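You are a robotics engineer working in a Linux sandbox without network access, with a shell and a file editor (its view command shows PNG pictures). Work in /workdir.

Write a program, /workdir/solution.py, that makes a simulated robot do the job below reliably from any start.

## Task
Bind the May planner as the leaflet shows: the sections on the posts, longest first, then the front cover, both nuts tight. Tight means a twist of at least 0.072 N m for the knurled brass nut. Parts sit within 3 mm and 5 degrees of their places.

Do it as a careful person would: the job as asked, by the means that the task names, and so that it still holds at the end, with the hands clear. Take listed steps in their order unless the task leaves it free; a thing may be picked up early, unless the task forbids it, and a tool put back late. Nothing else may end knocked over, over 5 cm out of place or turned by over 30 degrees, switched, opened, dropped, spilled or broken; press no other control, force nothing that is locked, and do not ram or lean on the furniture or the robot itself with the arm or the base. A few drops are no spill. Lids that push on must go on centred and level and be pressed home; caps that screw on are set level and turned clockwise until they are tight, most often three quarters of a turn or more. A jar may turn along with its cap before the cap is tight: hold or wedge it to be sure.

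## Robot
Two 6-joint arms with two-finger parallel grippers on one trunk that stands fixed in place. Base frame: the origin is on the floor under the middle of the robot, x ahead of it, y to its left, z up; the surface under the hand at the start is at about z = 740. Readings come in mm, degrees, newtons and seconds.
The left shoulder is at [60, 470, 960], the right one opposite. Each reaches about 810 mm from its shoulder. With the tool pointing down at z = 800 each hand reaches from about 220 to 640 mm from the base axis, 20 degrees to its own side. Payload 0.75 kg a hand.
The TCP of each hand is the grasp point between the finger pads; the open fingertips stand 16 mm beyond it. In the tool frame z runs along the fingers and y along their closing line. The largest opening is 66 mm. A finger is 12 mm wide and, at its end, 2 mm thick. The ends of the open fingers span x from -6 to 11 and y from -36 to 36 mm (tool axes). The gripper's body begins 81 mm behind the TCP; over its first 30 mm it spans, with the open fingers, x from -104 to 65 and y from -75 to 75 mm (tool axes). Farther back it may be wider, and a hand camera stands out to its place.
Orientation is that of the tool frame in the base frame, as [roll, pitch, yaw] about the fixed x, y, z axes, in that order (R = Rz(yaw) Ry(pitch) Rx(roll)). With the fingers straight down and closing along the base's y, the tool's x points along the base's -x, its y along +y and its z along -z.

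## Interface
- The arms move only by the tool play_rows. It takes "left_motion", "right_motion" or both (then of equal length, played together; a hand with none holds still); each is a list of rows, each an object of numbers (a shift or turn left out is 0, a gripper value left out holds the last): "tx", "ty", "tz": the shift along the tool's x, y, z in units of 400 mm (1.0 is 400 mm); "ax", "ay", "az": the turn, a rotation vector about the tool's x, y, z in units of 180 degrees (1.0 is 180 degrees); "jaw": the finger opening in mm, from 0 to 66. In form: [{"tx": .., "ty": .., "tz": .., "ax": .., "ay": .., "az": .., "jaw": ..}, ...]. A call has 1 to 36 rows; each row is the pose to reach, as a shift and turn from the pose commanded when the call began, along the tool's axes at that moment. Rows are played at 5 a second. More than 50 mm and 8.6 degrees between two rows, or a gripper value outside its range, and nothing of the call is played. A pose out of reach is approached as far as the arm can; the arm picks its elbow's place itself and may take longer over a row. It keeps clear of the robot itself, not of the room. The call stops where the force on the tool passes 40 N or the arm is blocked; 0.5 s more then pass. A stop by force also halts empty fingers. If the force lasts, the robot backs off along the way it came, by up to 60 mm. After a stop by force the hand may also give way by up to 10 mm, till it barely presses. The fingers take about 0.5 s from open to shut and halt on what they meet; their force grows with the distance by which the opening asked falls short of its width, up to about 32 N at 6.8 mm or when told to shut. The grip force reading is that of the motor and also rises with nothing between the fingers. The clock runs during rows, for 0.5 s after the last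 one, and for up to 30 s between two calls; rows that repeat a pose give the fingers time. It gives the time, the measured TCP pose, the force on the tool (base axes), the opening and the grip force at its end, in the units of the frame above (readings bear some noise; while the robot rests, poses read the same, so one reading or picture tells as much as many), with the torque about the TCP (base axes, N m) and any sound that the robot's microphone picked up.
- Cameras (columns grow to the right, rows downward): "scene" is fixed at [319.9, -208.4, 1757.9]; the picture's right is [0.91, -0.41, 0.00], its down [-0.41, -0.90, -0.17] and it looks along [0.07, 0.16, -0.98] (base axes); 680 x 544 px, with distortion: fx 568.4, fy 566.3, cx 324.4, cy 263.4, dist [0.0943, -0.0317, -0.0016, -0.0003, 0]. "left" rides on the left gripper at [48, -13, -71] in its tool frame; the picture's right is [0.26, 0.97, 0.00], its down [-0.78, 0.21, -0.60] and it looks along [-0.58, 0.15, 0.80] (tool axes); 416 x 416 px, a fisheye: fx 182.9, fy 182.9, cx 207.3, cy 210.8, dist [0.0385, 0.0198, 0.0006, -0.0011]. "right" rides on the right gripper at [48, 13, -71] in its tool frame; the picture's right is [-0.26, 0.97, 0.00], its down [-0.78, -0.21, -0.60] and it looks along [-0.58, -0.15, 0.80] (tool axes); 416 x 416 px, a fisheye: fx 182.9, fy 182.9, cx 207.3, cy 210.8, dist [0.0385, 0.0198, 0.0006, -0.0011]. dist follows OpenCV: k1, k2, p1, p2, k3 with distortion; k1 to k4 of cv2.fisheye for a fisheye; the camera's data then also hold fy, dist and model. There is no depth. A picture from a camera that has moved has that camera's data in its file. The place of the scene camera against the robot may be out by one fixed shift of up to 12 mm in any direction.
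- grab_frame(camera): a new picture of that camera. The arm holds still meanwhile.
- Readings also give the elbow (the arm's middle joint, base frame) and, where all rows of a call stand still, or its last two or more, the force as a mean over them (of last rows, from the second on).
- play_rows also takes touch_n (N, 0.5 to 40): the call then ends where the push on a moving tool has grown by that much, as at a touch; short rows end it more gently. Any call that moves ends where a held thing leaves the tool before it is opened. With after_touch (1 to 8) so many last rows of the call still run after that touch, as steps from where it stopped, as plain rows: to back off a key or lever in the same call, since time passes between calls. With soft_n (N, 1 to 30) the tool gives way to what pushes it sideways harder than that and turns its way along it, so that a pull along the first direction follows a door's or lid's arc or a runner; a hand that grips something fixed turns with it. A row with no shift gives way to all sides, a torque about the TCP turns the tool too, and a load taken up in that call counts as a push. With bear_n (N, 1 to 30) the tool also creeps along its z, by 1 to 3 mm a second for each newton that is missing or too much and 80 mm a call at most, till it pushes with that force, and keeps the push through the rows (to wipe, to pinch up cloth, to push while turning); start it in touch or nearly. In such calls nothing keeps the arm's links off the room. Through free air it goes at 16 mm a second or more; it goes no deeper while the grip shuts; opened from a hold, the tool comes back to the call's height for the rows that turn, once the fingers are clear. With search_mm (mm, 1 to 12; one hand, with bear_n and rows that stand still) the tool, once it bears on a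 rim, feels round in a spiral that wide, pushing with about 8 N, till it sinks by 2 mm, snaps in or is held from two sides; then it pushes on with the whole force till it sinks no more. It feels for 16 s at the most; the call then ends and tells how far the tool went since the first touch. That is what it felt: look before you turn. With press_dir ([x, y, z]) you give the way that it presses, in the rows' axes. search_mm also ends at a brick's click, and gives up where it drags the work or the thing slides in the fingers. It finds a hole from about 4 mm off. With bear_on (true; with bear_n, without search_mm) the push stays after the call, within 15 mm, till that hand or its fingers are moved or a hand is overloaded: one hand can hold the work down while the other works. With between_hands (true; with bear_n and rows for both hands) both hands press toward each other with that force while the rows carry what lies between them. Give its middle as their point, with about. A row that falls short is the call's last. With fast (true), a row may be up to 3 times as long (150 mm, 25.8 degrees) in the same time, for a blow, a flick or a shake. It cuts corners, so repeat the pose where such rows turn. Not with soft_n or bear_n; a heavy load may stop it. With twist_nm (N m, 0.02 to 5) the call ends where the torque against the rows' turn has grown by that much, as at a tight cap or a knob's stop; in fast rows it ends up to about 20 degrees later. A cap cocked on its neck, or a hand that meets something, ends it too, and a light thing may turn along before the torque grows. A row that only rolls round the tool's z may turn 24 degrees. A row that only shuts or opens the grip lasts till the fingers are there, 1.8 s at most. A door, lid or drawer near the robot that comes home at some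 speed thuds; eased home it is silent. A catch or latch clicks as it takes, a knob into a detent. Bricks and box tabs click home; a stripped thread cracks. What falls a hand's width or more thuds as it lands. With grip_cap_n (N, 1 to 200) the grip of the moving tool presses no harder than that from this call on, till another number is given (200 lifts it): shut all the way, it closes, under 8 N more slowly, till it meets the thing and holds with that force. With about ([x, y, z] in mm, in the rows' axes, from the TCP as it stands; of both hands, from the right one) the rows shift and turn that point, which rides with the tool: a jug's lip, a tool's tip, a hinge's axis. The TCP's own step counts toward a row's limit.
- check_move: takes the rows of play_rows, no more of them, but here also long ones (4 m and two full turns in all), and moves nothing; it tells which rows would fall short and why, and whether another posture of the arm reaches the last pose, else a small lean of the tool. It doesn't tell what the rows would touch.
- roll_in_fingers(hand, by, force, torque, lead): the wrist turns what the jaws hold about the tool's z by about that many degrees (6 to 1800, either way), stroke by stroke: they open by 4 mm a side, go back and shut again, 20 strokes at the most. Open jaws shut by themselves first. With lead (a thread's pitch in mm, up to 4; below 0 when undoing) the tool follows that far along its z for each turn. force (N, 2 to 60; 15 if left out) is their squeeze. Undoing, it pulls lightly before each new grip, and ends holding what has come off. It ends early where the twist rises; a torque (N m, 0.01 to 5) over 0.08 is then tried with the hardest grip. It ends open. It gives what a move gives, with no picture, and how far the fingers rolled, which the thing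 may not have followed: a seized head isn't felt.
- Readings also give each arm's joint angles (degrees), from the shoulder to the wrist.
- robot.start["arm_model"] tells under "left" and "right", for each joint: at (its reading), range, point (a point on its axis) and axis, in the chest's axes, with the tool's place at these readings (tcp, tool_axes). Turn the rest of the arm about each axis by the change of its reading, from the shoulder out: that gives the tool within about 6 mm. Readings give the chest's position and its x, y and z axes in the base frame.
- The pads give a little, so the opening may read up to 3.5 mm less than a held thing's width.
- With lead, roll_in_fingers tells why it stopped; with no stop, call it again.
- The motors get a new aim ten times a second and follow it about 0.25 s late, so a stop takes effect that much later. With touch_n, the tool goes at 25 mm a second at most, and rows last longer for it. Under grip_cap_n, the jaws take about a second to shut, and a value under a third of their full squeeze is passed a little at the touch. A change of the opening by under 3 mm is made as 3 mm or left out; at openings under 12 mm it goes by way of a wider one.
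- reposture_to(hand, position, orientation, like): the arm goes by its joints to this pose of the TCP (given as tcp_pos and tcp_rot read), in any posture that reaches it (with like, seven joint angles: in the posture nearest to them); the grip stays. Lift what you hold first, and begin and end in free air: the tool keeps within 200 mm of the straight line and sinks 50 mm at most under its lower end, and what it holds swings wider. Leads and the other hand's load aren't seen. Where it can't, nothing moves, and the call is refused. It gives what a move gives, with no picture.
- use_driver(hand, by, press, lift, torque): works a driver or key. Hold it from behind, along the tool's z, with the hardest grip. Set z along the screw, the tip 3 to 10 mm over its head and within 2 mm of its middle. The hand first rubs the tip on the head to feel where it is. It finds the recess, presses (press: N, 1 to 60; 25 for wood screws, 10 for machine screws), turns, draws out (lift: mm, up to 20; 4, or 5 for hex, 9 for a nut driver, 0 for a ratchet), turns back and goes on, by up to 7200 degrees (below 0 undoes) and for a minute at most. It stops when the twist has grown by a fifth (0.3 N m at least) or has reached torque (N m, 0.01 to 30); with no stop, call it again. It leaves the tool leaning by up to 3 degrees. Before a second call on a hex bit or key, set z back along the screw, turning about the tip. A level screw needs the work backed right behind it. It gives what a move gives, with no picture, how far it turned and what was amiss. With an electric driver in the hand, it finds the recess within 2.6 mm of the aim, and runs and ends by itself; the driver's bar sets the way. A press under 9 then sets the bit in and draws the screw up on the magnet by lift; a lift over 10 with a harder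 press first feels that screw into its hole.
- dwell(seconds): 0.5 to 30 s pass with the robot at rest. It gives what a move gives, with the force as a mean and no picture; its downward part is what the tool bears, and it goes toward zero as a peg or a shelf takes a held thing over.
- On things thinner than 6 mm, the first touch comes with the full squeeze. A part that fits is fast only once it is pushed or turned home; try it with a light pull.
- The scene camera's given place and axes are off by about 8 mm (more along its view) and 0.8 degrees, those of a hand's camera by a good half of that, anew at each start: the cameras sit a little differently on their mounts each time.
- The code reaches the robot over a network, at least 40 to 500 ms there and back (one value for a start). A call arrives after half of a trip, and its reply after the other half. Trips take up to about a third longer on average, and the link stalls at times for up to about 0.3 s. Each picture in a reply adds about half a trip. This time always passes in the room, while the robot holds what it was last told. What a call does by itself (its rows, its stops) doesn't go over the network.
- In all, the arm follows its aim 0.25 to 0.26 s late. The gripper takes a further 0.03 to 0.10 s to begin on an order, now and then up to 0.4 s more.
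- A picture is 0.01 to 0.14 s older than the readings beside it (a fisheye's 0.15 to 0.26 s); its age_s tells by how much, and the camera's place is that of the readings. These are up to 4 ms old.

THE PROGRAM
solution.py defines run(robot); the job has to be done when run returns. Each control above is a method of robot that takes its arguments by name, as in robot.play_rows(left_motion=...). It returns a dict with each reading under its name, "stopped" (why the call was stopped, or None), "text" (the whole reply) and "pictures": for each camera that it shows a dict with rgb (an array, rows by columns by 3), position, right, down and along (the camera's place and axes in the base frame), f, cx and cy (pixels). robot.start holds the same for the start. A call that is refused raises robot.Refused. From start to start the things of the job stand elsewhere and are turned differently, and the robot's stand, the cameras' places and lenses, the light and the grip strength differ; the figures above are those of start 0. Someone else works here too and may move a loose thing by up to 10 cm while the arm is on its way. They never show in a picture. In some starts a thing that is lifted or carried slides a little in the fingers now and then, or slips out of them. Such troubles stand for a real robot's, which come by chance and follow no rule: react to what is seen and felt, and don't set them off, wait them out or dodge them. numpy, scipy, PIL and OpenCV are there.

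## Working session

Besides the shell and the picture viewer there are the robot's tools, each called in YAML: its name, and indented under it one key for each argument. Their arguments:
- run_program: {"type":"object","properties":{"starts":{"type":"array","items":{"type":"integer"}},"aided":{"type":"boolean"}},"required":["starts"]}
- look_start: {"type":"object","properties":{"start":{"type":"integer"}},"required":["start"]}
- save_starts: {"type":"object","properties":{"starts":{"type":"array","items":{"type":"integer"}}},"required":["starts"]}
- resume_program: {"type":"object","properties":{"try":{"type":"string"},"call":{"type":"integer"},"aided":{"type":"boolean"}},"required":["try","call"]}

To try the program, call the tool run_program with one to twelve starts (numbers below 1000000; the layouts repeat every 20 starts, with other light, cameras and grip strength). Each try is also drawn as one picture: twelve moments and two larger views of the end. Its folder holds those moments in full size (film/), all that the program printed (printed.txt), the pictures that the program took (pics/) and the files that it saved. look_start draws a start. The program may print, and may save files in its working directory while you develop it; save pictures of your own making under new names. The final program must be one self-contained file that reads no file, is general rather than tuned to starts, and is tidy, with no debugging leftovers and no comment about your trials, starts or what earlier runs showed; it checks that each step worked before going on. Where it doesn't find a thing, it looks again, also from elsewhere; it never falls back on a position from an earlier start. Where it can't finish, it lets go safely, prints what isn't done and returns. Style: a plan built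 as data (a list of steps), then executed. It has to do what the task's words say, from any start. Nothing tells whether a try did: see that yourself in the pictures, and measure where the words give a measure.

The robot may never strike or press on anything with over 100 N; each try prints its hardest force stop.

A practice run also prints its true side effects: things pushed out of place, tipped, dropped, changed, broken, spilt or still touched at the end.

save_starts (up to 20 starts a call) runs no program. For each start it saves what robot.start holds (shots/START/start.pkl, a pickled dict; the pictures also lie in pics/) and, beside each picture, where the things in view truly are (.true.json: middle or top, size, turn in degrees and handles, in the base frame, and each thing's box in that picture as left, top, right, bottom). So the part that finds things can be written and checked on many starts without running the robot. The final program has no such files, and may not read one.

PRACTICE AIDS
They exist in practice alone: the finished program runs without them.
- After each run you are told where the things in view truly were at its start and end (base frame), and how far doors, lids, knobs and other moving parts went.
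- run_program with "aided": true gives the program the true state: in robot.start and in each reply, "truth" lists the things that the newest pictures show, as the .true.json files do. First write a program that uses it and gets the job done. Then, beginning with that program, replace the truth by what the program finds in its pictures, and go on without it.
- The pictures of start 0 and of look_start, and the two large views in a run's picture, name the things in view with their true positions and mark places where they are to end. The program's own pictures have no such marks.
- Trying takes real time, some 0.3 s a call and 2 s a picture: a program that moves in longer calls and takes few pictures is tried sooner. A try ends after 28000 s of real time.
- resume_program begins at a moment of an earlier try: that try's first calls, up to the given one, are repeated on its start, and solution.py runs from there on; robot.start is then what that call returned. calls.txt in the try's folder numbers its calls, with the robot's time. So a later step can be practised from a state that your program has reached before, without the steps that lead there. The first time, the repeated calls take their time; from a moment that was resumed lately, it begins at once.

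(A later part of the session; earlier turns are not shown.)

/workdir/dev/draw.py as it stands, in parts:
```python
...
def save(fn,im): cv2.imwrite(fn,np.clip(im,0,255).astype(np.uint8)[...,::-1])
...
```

run_program:
  starts: [160,161,162,163,164,165,166,167,168,169,170,171]
  aided: false

```text
start 160: the program ran to its end; ended at 1314 s after 760 calls; force stops 0; side effects: none; picture: runs/041_start160/film.png
truly, at the start (base frame, mm): blue planner section middle [397.0, 230.0, 760.0], turned -90.0 degrees; purple planner section middle [313.0, -280.0, 760.0], turned -90.0 degrees; orange planner section middle [483.0, -280.0, 760.0], turned -90.0 degrees; yellow planner section middle [567.0, 230.0, 760.0], turned -90.0 degrees; green planner section middle [312.0, 230.0, 760.0], turned -90.0 degrees; red planner section middle [568.0, -280.0, 760.0], turned -90.0 degrees; pink planner section middle [398.0, -280.0, 760.0], turned -90.0 degrees; planner front cover middle [482.0, 230.0, 759.0], turned -90.0 degrees; knurled brass nut middle [380.0, 15.0, 755.0], turned 90.0 degrees; knurled brass nut middle [380.0, -65.0, 755.0], turned 90.0 degrees; binding board middle [440.0, -25.0, 752.0], turned -90.0 degrees; planner back board middle [490.0, -25.0, 781.0], turned -90.0 degrees; binding leaflet middle [803.0, -57.0, 873.0], turned -77.0 degrees
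truly, at the end (base frame, mm): blue planner section middle [489.0, -24.0, 766.0], turned -90.0 degrees; purple planner section middle [489.0, -18.0, 770.0], turned -90.0 degrees; orange planner section middle [489.0, -13.0, 774.0], turned -90.0 degrees; yellow planner section middle [489.0, -7.0, 778.0], turned -90.0 degrees; green planner section middle [488.0, -1.0, 782.0], turned -90.0 degrees; red planner section middle [488.0, 6.0, 786.0], turned -90.0 degrees; pink planner section middle [488.0, 12.0, 790.0], turned -90.0 degrees; planner front cover middle [488.0, 18.0, 793.0], turned -90.0 degrees; knurled brass nut middle [506.0, 60.0, 801.0], turned 65.0 degrees; knurled brass nut middle [506.0, -14.0, 801.0], turned 152.0 degrees; planner back board middle [488.0, -26.0, 781.0], turned -90.0 degrees; binding board middle [439.0, -27.0, 752.0], turned -90.0 degrees; ink pad block middle [560.0, 722.0, 752.0], turned -90.0 degrees
The nut is tight: it takes a twist of 0.132 N m.
The nut is tight: it takes a twist of 0.131 N m.
The planner is bound.

start 161: the program ran to its end; ended at 1423 s after 731 calls; force stops 0; side effects: none; picture: runs/041_start161/film.png
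truly, at the start (base frame, mm): blue planner section middle [448.0, 230.0, 760.0], turned -90.0 degrees; purple planner section middle [363.0, -280.0, 760.0], turned -90.0 degrees; orange planner section middle [533.0, -280.0, 760.0], turned -90.0 degrees; yellow planner section middle [618.0, 230.0, 760.0], turned -90.0 degrees; green planner section middle [363.0, 230.0, 760.0], turned -90.0 degrees; red planner section middle [618.0, -280.0, 760.0], turned -90.0 degrees; pink planner section middle [448.0, -280.0, 760.0], turned -90.0 degrees; planner front cover middle [532.0, 230.0, 759.0], turned -90.0 degrees; knurled brass nut middle [440.0, 91.0, 755.0], turned 33.0 degrees; knurled brass nut middle [430.0, -65.0, 755.0], turned 90.0 degrees; binding board middle [490.0, -25.0, 752.0], turned -90.0 degrees; planner back board middle [540.0, -25.0, 781.0], turned -90.0 degrees
truly, at the end (base frame, mm): blue planner section middle [534.0, -23.0, 766.0], turned -91.0 degrees; purple planner section middle [533.0, -17.0, 770.0], turned -91.0 degrees; orange planner section middle [534.0, -11.0, 774.0], turned -91.0 degrees; yellow planner section middle [534.0, -5.0, 778.0], turned -91.0 degrees; green planner section middle [534.0, 1.0, 782.0], turned -91.0 degrees; red planner section middle [534.0, 8.0, 786.0], turned -91.0 degrees; pink planner section middle [534.0, 14.0, 790.0], turned -91.0 degrees; planner front cover middle [534.0, 20.0, 793.0], turned -91.0 degrees; knurled brass nut middle [553.0, 62.0, 801.0], turned -2.0 degrees; knurled brass nut middle [552.0, -12.0, 801.0], turned 55.0 degrees; planner back board middle [534.0, -24.0, 781.0], turned -91.0 degrees; binding board middle [484.0, -24.0, 752.0], turned -91.0 degrees; ink pad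 block middle [610.0, 722.0, 752.0], turned -90.0 degrees
The nut is tight: it takes a twist of 0.143 N m.
The nut is tight: it takes a twist of 0.136 N m.
The planner is bound.

start 162: the program ran to its end; ended at 1364 s after 790 calls; force stops 0; side effects: none; picture: runs/041_start162/film.png
truly, at the start (base frame, mm): blue planner section middle [498.0, 230.0, 760.0], turned -90.0 degrees; purple planner section middle [413.0, -280.0, 760.0], turned -90.0 degrees; orange planner section middle [583.0, -280.0, 760.0], turned -90.0 degrees; yellow planner section middle [668.0, 230.0, 760.0], turned -90.0 degrees; green planner section middle [413.0, 230.0, 760.0], turned -90.0 degrees; red planner section middle [667.0, -280.0, 760.0], turned -90.0 degrees; pink planner section middle [497.0, -280.0, 760.0], turned -90.0 degrees; planner front cover middle [582.0, 230.0, 759.0], turned -90.0 degrees; knurled brass nut middle [480.0, 15.0, 755.0], turned 90.0 degrees; knurled brass nut middle [480.0, -65.0, 755.0], turned 90.0 degrees; binding board middle [540.0, -25.0, 752.0], turned -90.0 degrees; planner back board middle [590.0, -25.0, 781.0], turned -90.0 degrees
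truly, at the end (base frame, mm): blue planner section middle [565.0, -23.0, 766.0], turned -91.0 degrees; purple planner section middle [566.0, -17.0, 770.0], turned -91.0 degrees; orange planner section middle [566.0, -11.0, 774.0], turned -91.0 degrees; yellow planner section middle [566.0, -5.0, 778.0], turned -91.0 degrees; green planner section middle [566.0, 2.0, 782.0], turned -92.0 degrees; red planner section middle [566.0, 7.0, 786.0], turned -92.0 degrees; pink planner section middle [566.0, 14.0, 790.0], turned -92.0 degrees; planner front cover middle [566.0, 20.0, 793.0], turned -92.0 degrees; knurled brass nut middle [585.0, 61.0, 801.0], turned 58.0 degrees; knurled brass nut middle [583.0, -13.0, 801.0], turned 103.0 degrees; planner back board middle [565.0, -25.0, 781.0], turned -92.0 degrees; binding board middle [515.0, -24.0, 752.0], turned -92.0 degrees; ink pad block middle [660.0, 722.0, 752.0], turned -90.0 degrees
The nut is tight: it takes a twist of 0.139 N m.
The nut is tight: it takes a twist of 0.135 N m.
The planner is bound.

start 163: the program ran to its end; ended at 1500 s after 694 calls; force stops 0; side effects: none; picture: runs/041_start163/film.png
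truly, at the start (base frame, mm): blue planner section middle [448.0, 230.0, 760.0], turned -90.0 degrees; purple planner section middle [363.0, -280.0, 760.0], turned -90.0 degrees; orange planner section middle [533.0, -280.0, 760.0], turned -90.0 degrees; yellow planner section middle [618.0, 230.0, 760.0], turned -90.0 degrees; green planner section middle [363.0, 230.0, 760.0], turned -90.0 degrees; red planner section middle [618.0, -280.0, 760.0], turned -90.0 degrees; pink planner section middle [448.0, -280.0, 760.0], turned -90.0 degrees; planner front cover middle [532.0, 230.0, 759.0], turned -90.0 degrees; knurled brass nut middle [431.0, 42.0, 755.0], turned -111.0 degrees; knurled brass nut middle [444.0, -56.0, 755.0], turned -104.0 degrees; binding board middle [490.0, -25.0, 752.0], turned -90.0 degrees; planner back board middle [540.0, -25.0, 781.0], turned -90.0 degrees
truly, at the end (base frame, mm): blue planner section middle [526.0, -21.0, 766.0], turned -91.0 degrees; purple planner section middle [526.0, -15.0, 770.0], turned -91.0 degrees; orange planner section middle [526.0, -9.0, 774.0], turned -91.0 degrees; yellow planner section middle [526.0, -3.0, 778.0], turned -91.0 degrees; green planner section middle [526.0, 3.0, 782.0], turned -91.0 degrees; red planner section middle [526.0, 9.0, 786.0], turned -91.0 degrees; pink planner section middle [526.0, 15.0, 790.0], turned -91.0 degrees; planner front cover middle [526.0, 21.0, 793.0], turned -91.0 degrees; knurled brass nut middle [545.0, 62.0, 801.0], turned -141.0 degrees; knurled brass nut middle [544.0, -12.0, 801.0], turned -152.0 degrees; planner back board middle [526.0, -23.0, 781.0], turned -91.0 degrees; binding board middle [476.0, -23.0, 752.0], turned -91.0 degrees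; ink pad block middle [610.0, 722.0, 752.0], turned -90.0 degrees
The nut is tight: it takes a twist of 0.132 N m.
The nut is tight: it takes a twist of 0.142 N m.
The planner is bound.

start 164: the program ran to its end; ended at 1382 s after 717 calls; force stops 0; side effects: none; picture: runs/041_start164/film.png
truly, at the start (base frame, mm): blue planner section middle [398.0, 230.0, 760.0], turned -90.0 degrees; purple planner section middle [313.0, -280.0, 760.0], turned -90.0 degrees; orange planner section middle [483.0, -280.0, 760.0], turned -90.0 degrees; yellow planner section middle [568.0, 230.0, 760.0], turned -90.0 degrees; green planner section middle [313.0, 230.0, 760.0], turned -90.0 degrees; red planner section middle [568.0, -280.0, 760.0], turned -90.0 degrees; pink planner section middle [398.0, -280.0, 760.0], turned -90.0 degrees; planner front cover middle [482.0, 230.0, 759.0], turned -90.0 degrees; knurled brass nut middle [387.0, 75.0, 755.0], turned 42.0 degrees; knurled brass nut middle [398.0, -73.0, 755.0], turned 161.0 degrees; binding board middle [440.0, -25.0, 752.0], turned -90.0 degrees; planner back board middle [490.0, -25.0, 781.0], turned -90.0 degrees
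truly, at the end (base frame, mm): blue planner section middle [488.0, -23.0, 766.0], turned -90.0 degrees; purple planner section middle [488.0, -16.0, 770.0], turned -90.0 degrees; orange planner section middle [488.0, -10.0, 774.0], turned -90.0 degrees; yellow planner section middle [488.0, -4.0, 778.0], turned -90.0 degrees; green planner section middle [488.0, 2.0, 782.0], turned -90.0 degrees; red planner section middle [488.0, 8.0, 786.0], turned -90.0 degrees; pink planner section middle [488.0, 15.0, 790.0], turned -91.0 degrees; planner front cover middle [488.0, 20.0, 793.0], turned -91.0 degrees; knurled brass nut middle [506.0, -12.0, 801.0], turned 14.0 degrees; knurled brass nut middle [506.0, 62.0, 801.0], turned 137.0 degrees; planner back board middle [488.0, -24.0, 781.0], turned -90.0 degrees; binding board middle [438.0, -24.0, 752.0], turned -90.0 degrees; ink pad block middle [560.0, 722.0, 752.0], turned -90.0 degrees
The nut is tight: it takes a twist of 0.149 N m.
The nut is tight: it takes a twist of 0.135 N m.
The planner is bound.

start 165: the program ran to its end; ended at 1416 s after 799 calls; force stops 0; side effects: none; picture: runs/041_start165/film.png
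truly, at the start (base frame, mm): blue planner section middle [498.0, 230.0, 760.0], turned -90.0 degrees; purple planner section middle [413.0, -280.0, 760.0], turned -90.0 degrees; orange planner section middle [583.0, -280.0, 760.0], turned -90.0 degrees; yellow planner section middle [668.0, 230.0, 760.0], turned -90.0 degrees; green planner section middle [413.0, 230.0, 760.0], turned -90.0 degrees; red planner section middle [668.0, -280.0, 760.0], turned -90.0 degrees; pink planner section middle [498.0, -280.0, 760.0], turned -90.0 degrees; planner front cover middle [582.0, 230.0, 759.0], turned -90.0 degrees; knurled brass nut middle [480.0, 15.0, 755.0], turned 90.0 degrees; knurled brass nut middle [494.0, -59.0, 755.0], turned 49.0 degrees; binding board middle [540.0, -25.0, 752.0], turned -90.0 degrees; planner back board middle [590.0, -25.0, 781.0], turned -90.0 degrees
truly, at the end (base frame, mm): blue planner section middle [572.0, -21.0, 766.0], turned -91.0 degrees; purple planner section middle [572.0, -15.0, 770.0], turned -91.0 degrees; orange planner section middle [573.0, -9.0, 774.0], turned -91.0 degrees; yellow planner section middle [573.0, -3.0, 778.0], turned -91.0 degrees; green planner section middle [573.0, 3.0, 782.0], turned -91.0 degrees; red planner section middle [573.0, 9.0, 786.0], turned -91.0 degrees; pink planner section middle [573.0, 15.0, 790.0], turned -91.0 degrees; planner front cover middle [573.0, 21.0, 793.0], turned -91.0 degrees; knurled brass nut middle [592.0, 63.0, 801.0], turned 66.0 degrees; knurled brass nut middle [591.0, -11.0, 801.0], turned 20.0 degrees; planner back board middle [572.0, -23.0, 781.0], turned -91.0 degrees; binding board middle [523.0, -22.0, 752.0], turned -91.0 degrees; ink pad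 block middle [660.0, 722.0, 752.0], turned -90.0 degrees
The nut is tight: it takes a twist of 0.145 N m.
The nut is tight: it takes a twist of 0.135 N m.
The planner is bound.

start 166: the program ran to its end; ended at 1557 s after 863 calls; force stops 0; side effects: none; picture: runs/041_start166/film.png
truly, at the start (base frame, mm): blue planner section middle [398.0, 230.0, 760.0], turned -90.0 degrees; purple planner section middle [313.0, -280.0, 760.0], turned -90.0 degrees; orange planner section middle [483.0, -280.0, 760.0], turned -90.0 degrees; yellow planner section middle [568.0, 230.0, 760.0], turned -90.0 degrees; green planner section middle [313.0, 230.0, 760.0], turned -90.0 degrees; red planner section middle [568.0, -280.0, 760.0], turned -90.0 degrees; pink planner section middle [397.0, -280.0, 760.0], turned -90.0 degrees; planner front cover middle [482.0, 230.0, 759.0], turned -90.0 degrees; knurled brass nut middle [384.0, 100.0, 755.0], turned -88.0 degrees; knurled brass nut middle [380.0, -65.0, 755.0], turned 90.0 degrees; planner back board middle [490.0, -25.0, 781.0], turned -90.0 degrees; binding board middle [440.0, -25.0, 752.0], turned -90.0 degrees
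truly, at the end (base frame, mm): blue planner section middle [487.0, -23.0, 766.0], turned -90.0 degrees; purple planner section middle [487.0, -18.0, 770.0], turned -90.0 degrees; orange planner section middle [487.0, -12.0, 774.0], turned -90.0 degrees; yellow planner section middle [487.0, -5.0, 778.0], turned -90.0 degrees; green planner section middle [487.0, 1.0, 782.0], turned -90.0 degrees; red planner section middle [487.0, 7.0, 786.0], turned -90.0 degrees; pink planner section middle [487.0, 13.0, 790.0], turned -90.0 degrees; planner front cover middle [486.0, 19.0, 793.0], turned -90.0 degrees; knurled brass nut middle [505.0, -13.0, 801.0], turned 149.0 degrees; planner back board middle [487.0, -25.0, 781.0], turned -90.0 degrees; binding board middle [437.0, -26.0, 752.0], turned -90.0 degrees; ink pad block middle [560.0, 722.0, 752.0], turned -90.0 degrees
Trying to put the orange section on the posts: stopped in row 7 (right hand): the held thing left the tool; the commanded pose is now the measured one
Trying to put the green section on the posts: stopped in row 4 (left hand): the held thing left the tool; the commanded pose is now the measured one
Trying to put the green section on the posts: stopped in row 5 (left hand): the held thing left the tool; the commanded pose is now the measured one
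Trying to put the pink section on the posts: stopped in row 7 (right hand): the held thing left the tool; the commanded pose is now the measured one
The nut is tight: it takes a twist of 0.144 N m.
The nut is tight: it takes a twist of 0.157 N m.
The planner is bound.

start 167: the program ran to its end; ended at 1282 s after 753 calls; force stops 0; side effects: none; picture: runs/041_start167/film.png
truly, at the start (base frame, mm): blue planner section middle [447.0, 180.0, 760.0], turned -90.0 degrees; purple planner section middle [363.0, -330.0, 760.0], turned -90.0 degrees; orange planner section middle [533.0, -330.0, 760.0], turned -90.0 degrees; yellow planner section middle [617.0, 180.0, 760.0], turned -90.0 degrees; green planner section middle [362.0, 180.0, 760.0], turned -90.0 degrees; red planner section middle [618.0, -330.0, 760.0], turned -90.0 degrees; pink planner section middle [448.0, -330.0, 760.0], turned -90.0 degrees; planner front cover middle [532.0, 180.0, 759.0], turned -90.0 degrees; knurled brass nut middle [447.0, 49.0, 755.0], turned -145.0 degrees; knurled brass nut middle [430.0, -115.0, 755.0], turned 90.0 degrees; binding board middle [490.0, -75.0, 752.0], turned -90.0 degrees; planner back board middle [540.0, -75.0, 781.0], turned -90.0 degrees
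truly, at the end (base frame, mm): blue planner section middle [537.0, -73.0, 766.0], turned -90.0 degrees; purple planner section middle [537.0, -66.0, 770.0], turned -90.0 degrees; orange planner section middle [538.0, -60.0, 774.0], turned -90.0 degrees; yellow planner section middle [538.0, -55.0, 778.0], turned -90.0 degrees; green planner section middle [537.0, -49.0, 782.0], turned -91.0 degrees; red planner section middle [537.0, -42.0, 786.0], turned -91.0 degrees; pink planner section middle [537.0, -36.0, 790.0], turned -91.0 degrees; planner front cover middle [537.0, -30.0, 793.0], turned -91.0 degrees; knurled brass nut middle [556.0, 11.0, 801.0], turned -174.0 degrees; knurled brass nut middle [555.0, -63.0, 801.0], turned 48.0 degrees; planner back board middle [537.0, -74.0, 781.0], turned -91.0 degrees; binding board middle [487.0, -74.0, 752.0], turned -90.0 degrees; ink pad block middle [610.0, 672.0, 752.0], turned -90.0 degrees
The nut is tight: it takes a twist of 0.143 N m.
The nut is tight: it takes a twist of 0.130 N m.
The planner is bound.

start 168: the program ran to its end; ended at 1251 s after 747 calls; force stops 0; side effects: none; picture: runs/041_start168/film.png
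truly, at the start (base frame, mm): blue planner section middle [398.0, 230.0, 760.0], turned -90.0 degrees; purple planner section middle [313.0, -280.0, 760.0], turned -90.0 degrees; orange planner section middle [483.0, -280.0, 760.0], turned -90.0 degrees; yellow planner section middle [568.0, 230.0, 760.0], turned -90.0 degrees; green planner section middle [313.0, 230.0, 760.0], turned -90.0 degrees; red planner section middle [567.0, -280.0, 760.0], turned -90.0 degrees; pink planner section middle [397.0, -280.0, 760.0], turned -90.0 degrees; planner front cover middle [482.0, 230.0, 759.0], turned -90.0 degrees; knurled brass nut middle [380.0, 15.0, 755.0], turned 90.0 degrees; knurled brass nut middle [380.0, -65.0, 755.0], turned 90.0 degrees; binding board middle [440.0, -25.0, 752.0], turned -90.0 degrees; planner back board middle [490.0, -25.0, 781.0], turned -90.0 degrees
truly, at the end (base frame, mm): blue planner section middle [486.0, -24.0, 766.0], turned -91.0 degrees; purple planner section middle [486.0, -18.0, 770.0], turned -91.0 degrees; orange planner section middle [487.0, -12.0, 774.0], turned -90.0 degrees; yellow planner section middle [486.0, -6.0, 778.0], turned -90.0 degrees; green planner section middle [486.0, 0.0, 782.0], turned -90.0 degrees; red planner section middle [486.0, 6.0, 786.0], turned -90.0 degrees; pink planner section middle [486.0, 12.0, 790.0], turned -90.0 degrees; planner front cover middle [486.0, 18.0, 793.0], turned -91.0 degrees; knurled brass nut middle [504.0, 60.0, 801.0], turned 61.0 degrees; knurled brass nut middle [504.0, -14.0, 801.0], turned 49.0 degrees; planner back board middle [486.0, -26.0, 781.0], turned -90.0 degrees; binding board middle [436.0, -26.0, 752.0], turned -90.0 degrees; ink pad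 block middle [560.0, 722.0, 752.0], turned -90.0 degrees
The nut is tight: it takes a twist of 0.149 N m.
The nut is tight: it takes a twist of 0.144 N m.
The planner is bound.

start 169: the program ran to its end; ended at 1635 s after 969 calls; force stops 0; side effects: none; picture: runs/041_start169/film.png
truly, at the start (base frame, mm): blue planner section middle [398.0, 230.0, 760.0], turned -90.0 degrees; purple planner section middle [313.0, -280.0, 760.0], turned -90.0 degrees; orange planner section middle [483.0, -280.0, 760.0], turned -90.0 degrees; yellow planner section middle [568.0, 230.0, 760.0], turned -90.0 degrees; green planner section middle [313.0, 230.0, 760.0], turned -90.0 degrees; red planner section middle [567.0, -280.0, 760.0], turned -90.0 degrees; pink planner section middle [397.0, -280.0, 760.0], turned -90.0 degrees; planner front cover middle [482.0, 230.0, 759.0], turned -90.0 degrees; knurled brass nut middle [379.0, 38.0, 755.0], turned -129.0 degrees; knurled brass nut middle [380.0, -65.0, 755.0], turned 90.0 degrees; binding board middle [440.0, -25.0, 752.0], turned -90.0 degrees; planner back board middle [490.0, -25.0, 781.0], turned -90.0 degrees
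truly, at the end (base frame, mm): blue planner section middle [487.0, -22.0, 766.0], turned -90.0 degrees; purple planner section middle [488.0, -16.0, 770.0], turned -90.0 degrees; orange planner section middle [487.0, -10.0, 774.0], turned -90.0 degrees; yellow planner section middle [487.0, -4.0, 778.0], turned -90.0 degrees; green planner section middle [487.0, 2.0, 782.0], turned -90.0 degrees; red planner section middle [487.0, 8.0, 786.0], turned -90.0 degrees; pink planner section middle [487.0, 14.0, 790.0], turned -90.0 degrees; planner front cover middle [486.0, 21.0, 793.0], turned -90.0 degrees; knurled brass nut middle [505.0, 62.0, 801.0], turned -156.0 degrees; planner back board middle [487.0, -24.0, 781.0], turned -90.0 degrees; binding board middle [437.0, -24.0, 752.0], turned -90.0 degrees; ink pad block middle [560.0, 722.0, 752.0], turned -90.0 degrees
Trying to put the green section on the posts: the green section won't go on the posts
Trying to put the green section on the posts: the green section jams on the posts
The nut is tight: it takes a twist of 0.138 N m.
The nut is tight: it takes a twist of 0.132 N m.
The planner is bound.

start 170: the program ran to its end; ended at 1208 s after 737 calls; force stops 0; side effects: none; picture: runs/041_start170/film.png
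truly, at the start (base frame, mm): blue planner section middle [398.0, 230.0, 760.0], turned -90.0 degrees; purple planner section middle [313.0, -280.0, 760.0], turned -90.0 degrees; orange planner section middle [483.0, -280.0, 760.0], turned -90.0 degrees; yellow planner section middle [568.0, 230.0, 760.0], turned -90.0 degrees; green planner section middle [313.0, 230.0, 760.0], turned -90.0 degrees; red planner section middle [568.0, -280.0, 760.0], turned -90.0 degrees; pink planner section middle [398.0, -280.0, 760.0], turned -90.0 degrees; planner front cover middle [482.0, 230.0, 759.0], turned -90.0 degrees; knurled brass nut middle [379.0, 45.0, 755.0], turned 102.0 degrees; knurled brass nut middle [395.0, -46.0, 755.0], turned 171.0 degrees; planner back board middle [490.0, -25.0, 781.0], turned -90.0 degrees; binding board middle [440.0, -25.0, 752.0], turned -90.0 degrees
truly, at the end (base frame, mm): blue planner section middle [489.0, -22.0, 766.0], turned -90.0 degrees; purple planner section middle [490.0, -15.0, 770.0], turned -90.0 degrees; orange planner section middle [490.0, -9.0, 774.0], turned -90.0 degrees; yellow planner section middle [490.0, -4.0, 778.0], turned -90.0 degrees; green planner section middle [490.0, 2.0, 782.0], turned -90.0 degrees; red planner section middle [489.0, 9.0, 786.0], turned -90.0 degrees; pink planner section middle [489.0, 15.0, 790.0], turned -90.0 degrees; planner front cover middle [489.0, 21.0, 793.0], turned -90.0 degrees; knurled brass nut middle [508.0, 63.0, 801.0], turned 90.0 degrees; knurled brass nut middle [508.0, -11.0, 801.0], turned 141.0 degrees; planner back board middle [490.0, -23.0, 781.0], turned -90.0 degrees; binding board middle [440.0, -24.0, 752.0], turned -90.0 degrees; ink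 pad block middle [560.0, 722.0, 752.0], turned -90.0 degrees
Trying to screw the first nut tight: stopped in row 4 (left hand): the held thing left the tool; the commanded pose is now the measured one
The nut is tight: it takes a twist of 0.134 N m.
The nut is tight: it takes a twist of 0.142 N m.
The planner is bound.

start 171: the program ran to its end; ended at 1306 s after 780 calls; force stops 0; side effects: none; picture: runs/041_start171/film.png
truly, at the start (base frame, mm): blue planner section middle [397.0, 230.0, 760.0], turned -90.0 degrees; purple planner section middle [313.0, -280.0, 760.0], turned -90.0 degrees; orange planner section middle [483.0, -280.0, 760.0], turned -90.0 degrees; yellow planner section middle [567.0, 230.0, 760.0], turned -90.0 degrees; green planner section middle [312.0, 230.0, 760.0], turned -90.0 degrees; red planner section middle [568.0, -280.0, 760.0], turned -90.0 degrees; pink planner section middle [398.0, -280.0, 760.0], turned -90.0 degrees; planner front cover middle [482.0, 230.0, 759.0], turned -90.0 degrees; knurled brass nut middle [380.0, 15.0, 755.0], turned 90.0 degrees; knurled brass nut middle [397.0, -71.0, 755.0], turned -48.0 degrees; binding board middle [440.0, -25.0, 752.0], turned -90.0 degrees; planner back board middle [490.0, -25.0, 781.0], turned -90.0 degrees
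truly, at the end (base frame, mm): blue planner section middle [488.0, -23.0, 766.0], turned -89.0 degrees; purple planner section middle [487.0, -17.0, 770.0], turned -90.0 degrees; orange planner section middle [488.0, -11.0, 774.0], turned -89.0 degrees; yellow planner section middle [487.0, -6.0, 778.0], turned -89.0 degrees; green planner section middle [487.0, 1.0, 782.0], turned -90.0 degrees; red planner section middle [486.0, 7.0, 786.0], turned -90.0 degrees; pink planner section middle [487.0, 13.0, 790.0], turned -90.0 degrees; planner front cover middle [486.0, 20.0, 793.0], turned -90.0 degrees; knurled brass nut middle [505.0, 61.0, 801.0], turned 62.0 degrees; planner back board middle [487.0, -25.0, 781.0], turned -90.0 degrees; binding board middle [437.0, -26.0, 752.0], turned -90.0 degrees; ink pad block middle [560.0, 722.0, 752.0], turned -90.0 degrees
The nut is tight: it takes a twist of 0.133 N m.
The nut is tight: it takes a twist of 0.133 N m.
The planner is bound.
```

```bash
cd /workdir && python - <<'E'
from PIL import Image,ImageDraw
import glob,json
W=Image.new('RGB',(400*6,620*2))
for i,r in enumerate(sorted(glob.glob('runs/041_*'))):
    fs=sorted(glob.glob(f'{r}/pics/*left.png'),key=lambda f:int(f.split('/')[-1].split('_')[0]))
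    f=[f for f in fs if (lambda p:425<p['position'][0]<490 and 65<p['position'][1]<135 and 910<p['position'][2]<960 and p['right'][0]<-0.8)(json.load(open(f[:-4]+'.json')))][-1]
    im=Image.open(f).crop((120,5,300,284)).resize((400,620),Image.LANCZOS); ImageDraw.Draw(im).text((5,5),r[-3:],fill=(255,255,0),font_size=30)
    W.paste(im,(400*(i%6),620*(i//6)))
W.resize((1440,744),Image.LANCZOS).save('/tmp/end.png')
E
cmp solution.py runs/041_start171/solution.py && echo "solution.py is the file that ran"
```

```text
solution.py is the file that ran
```

View /tmp/end.png

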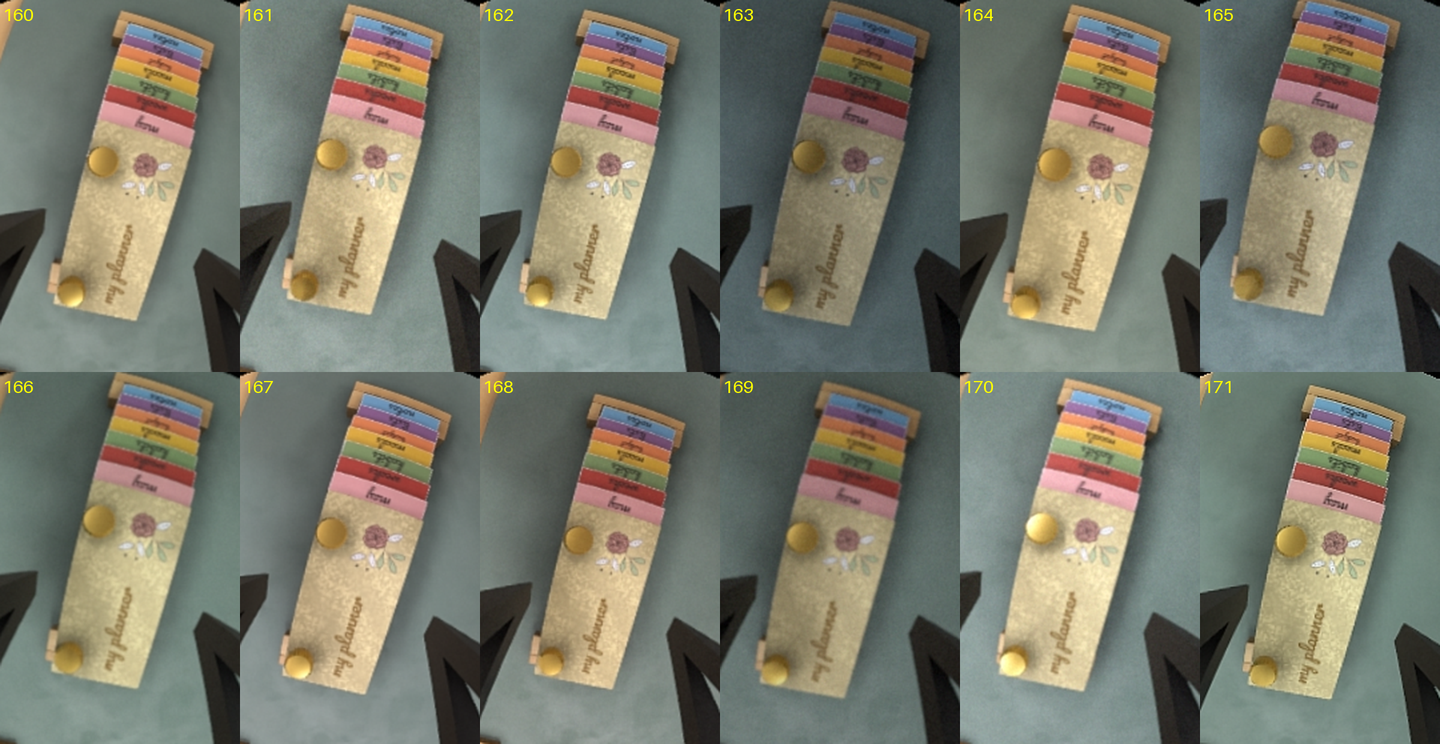

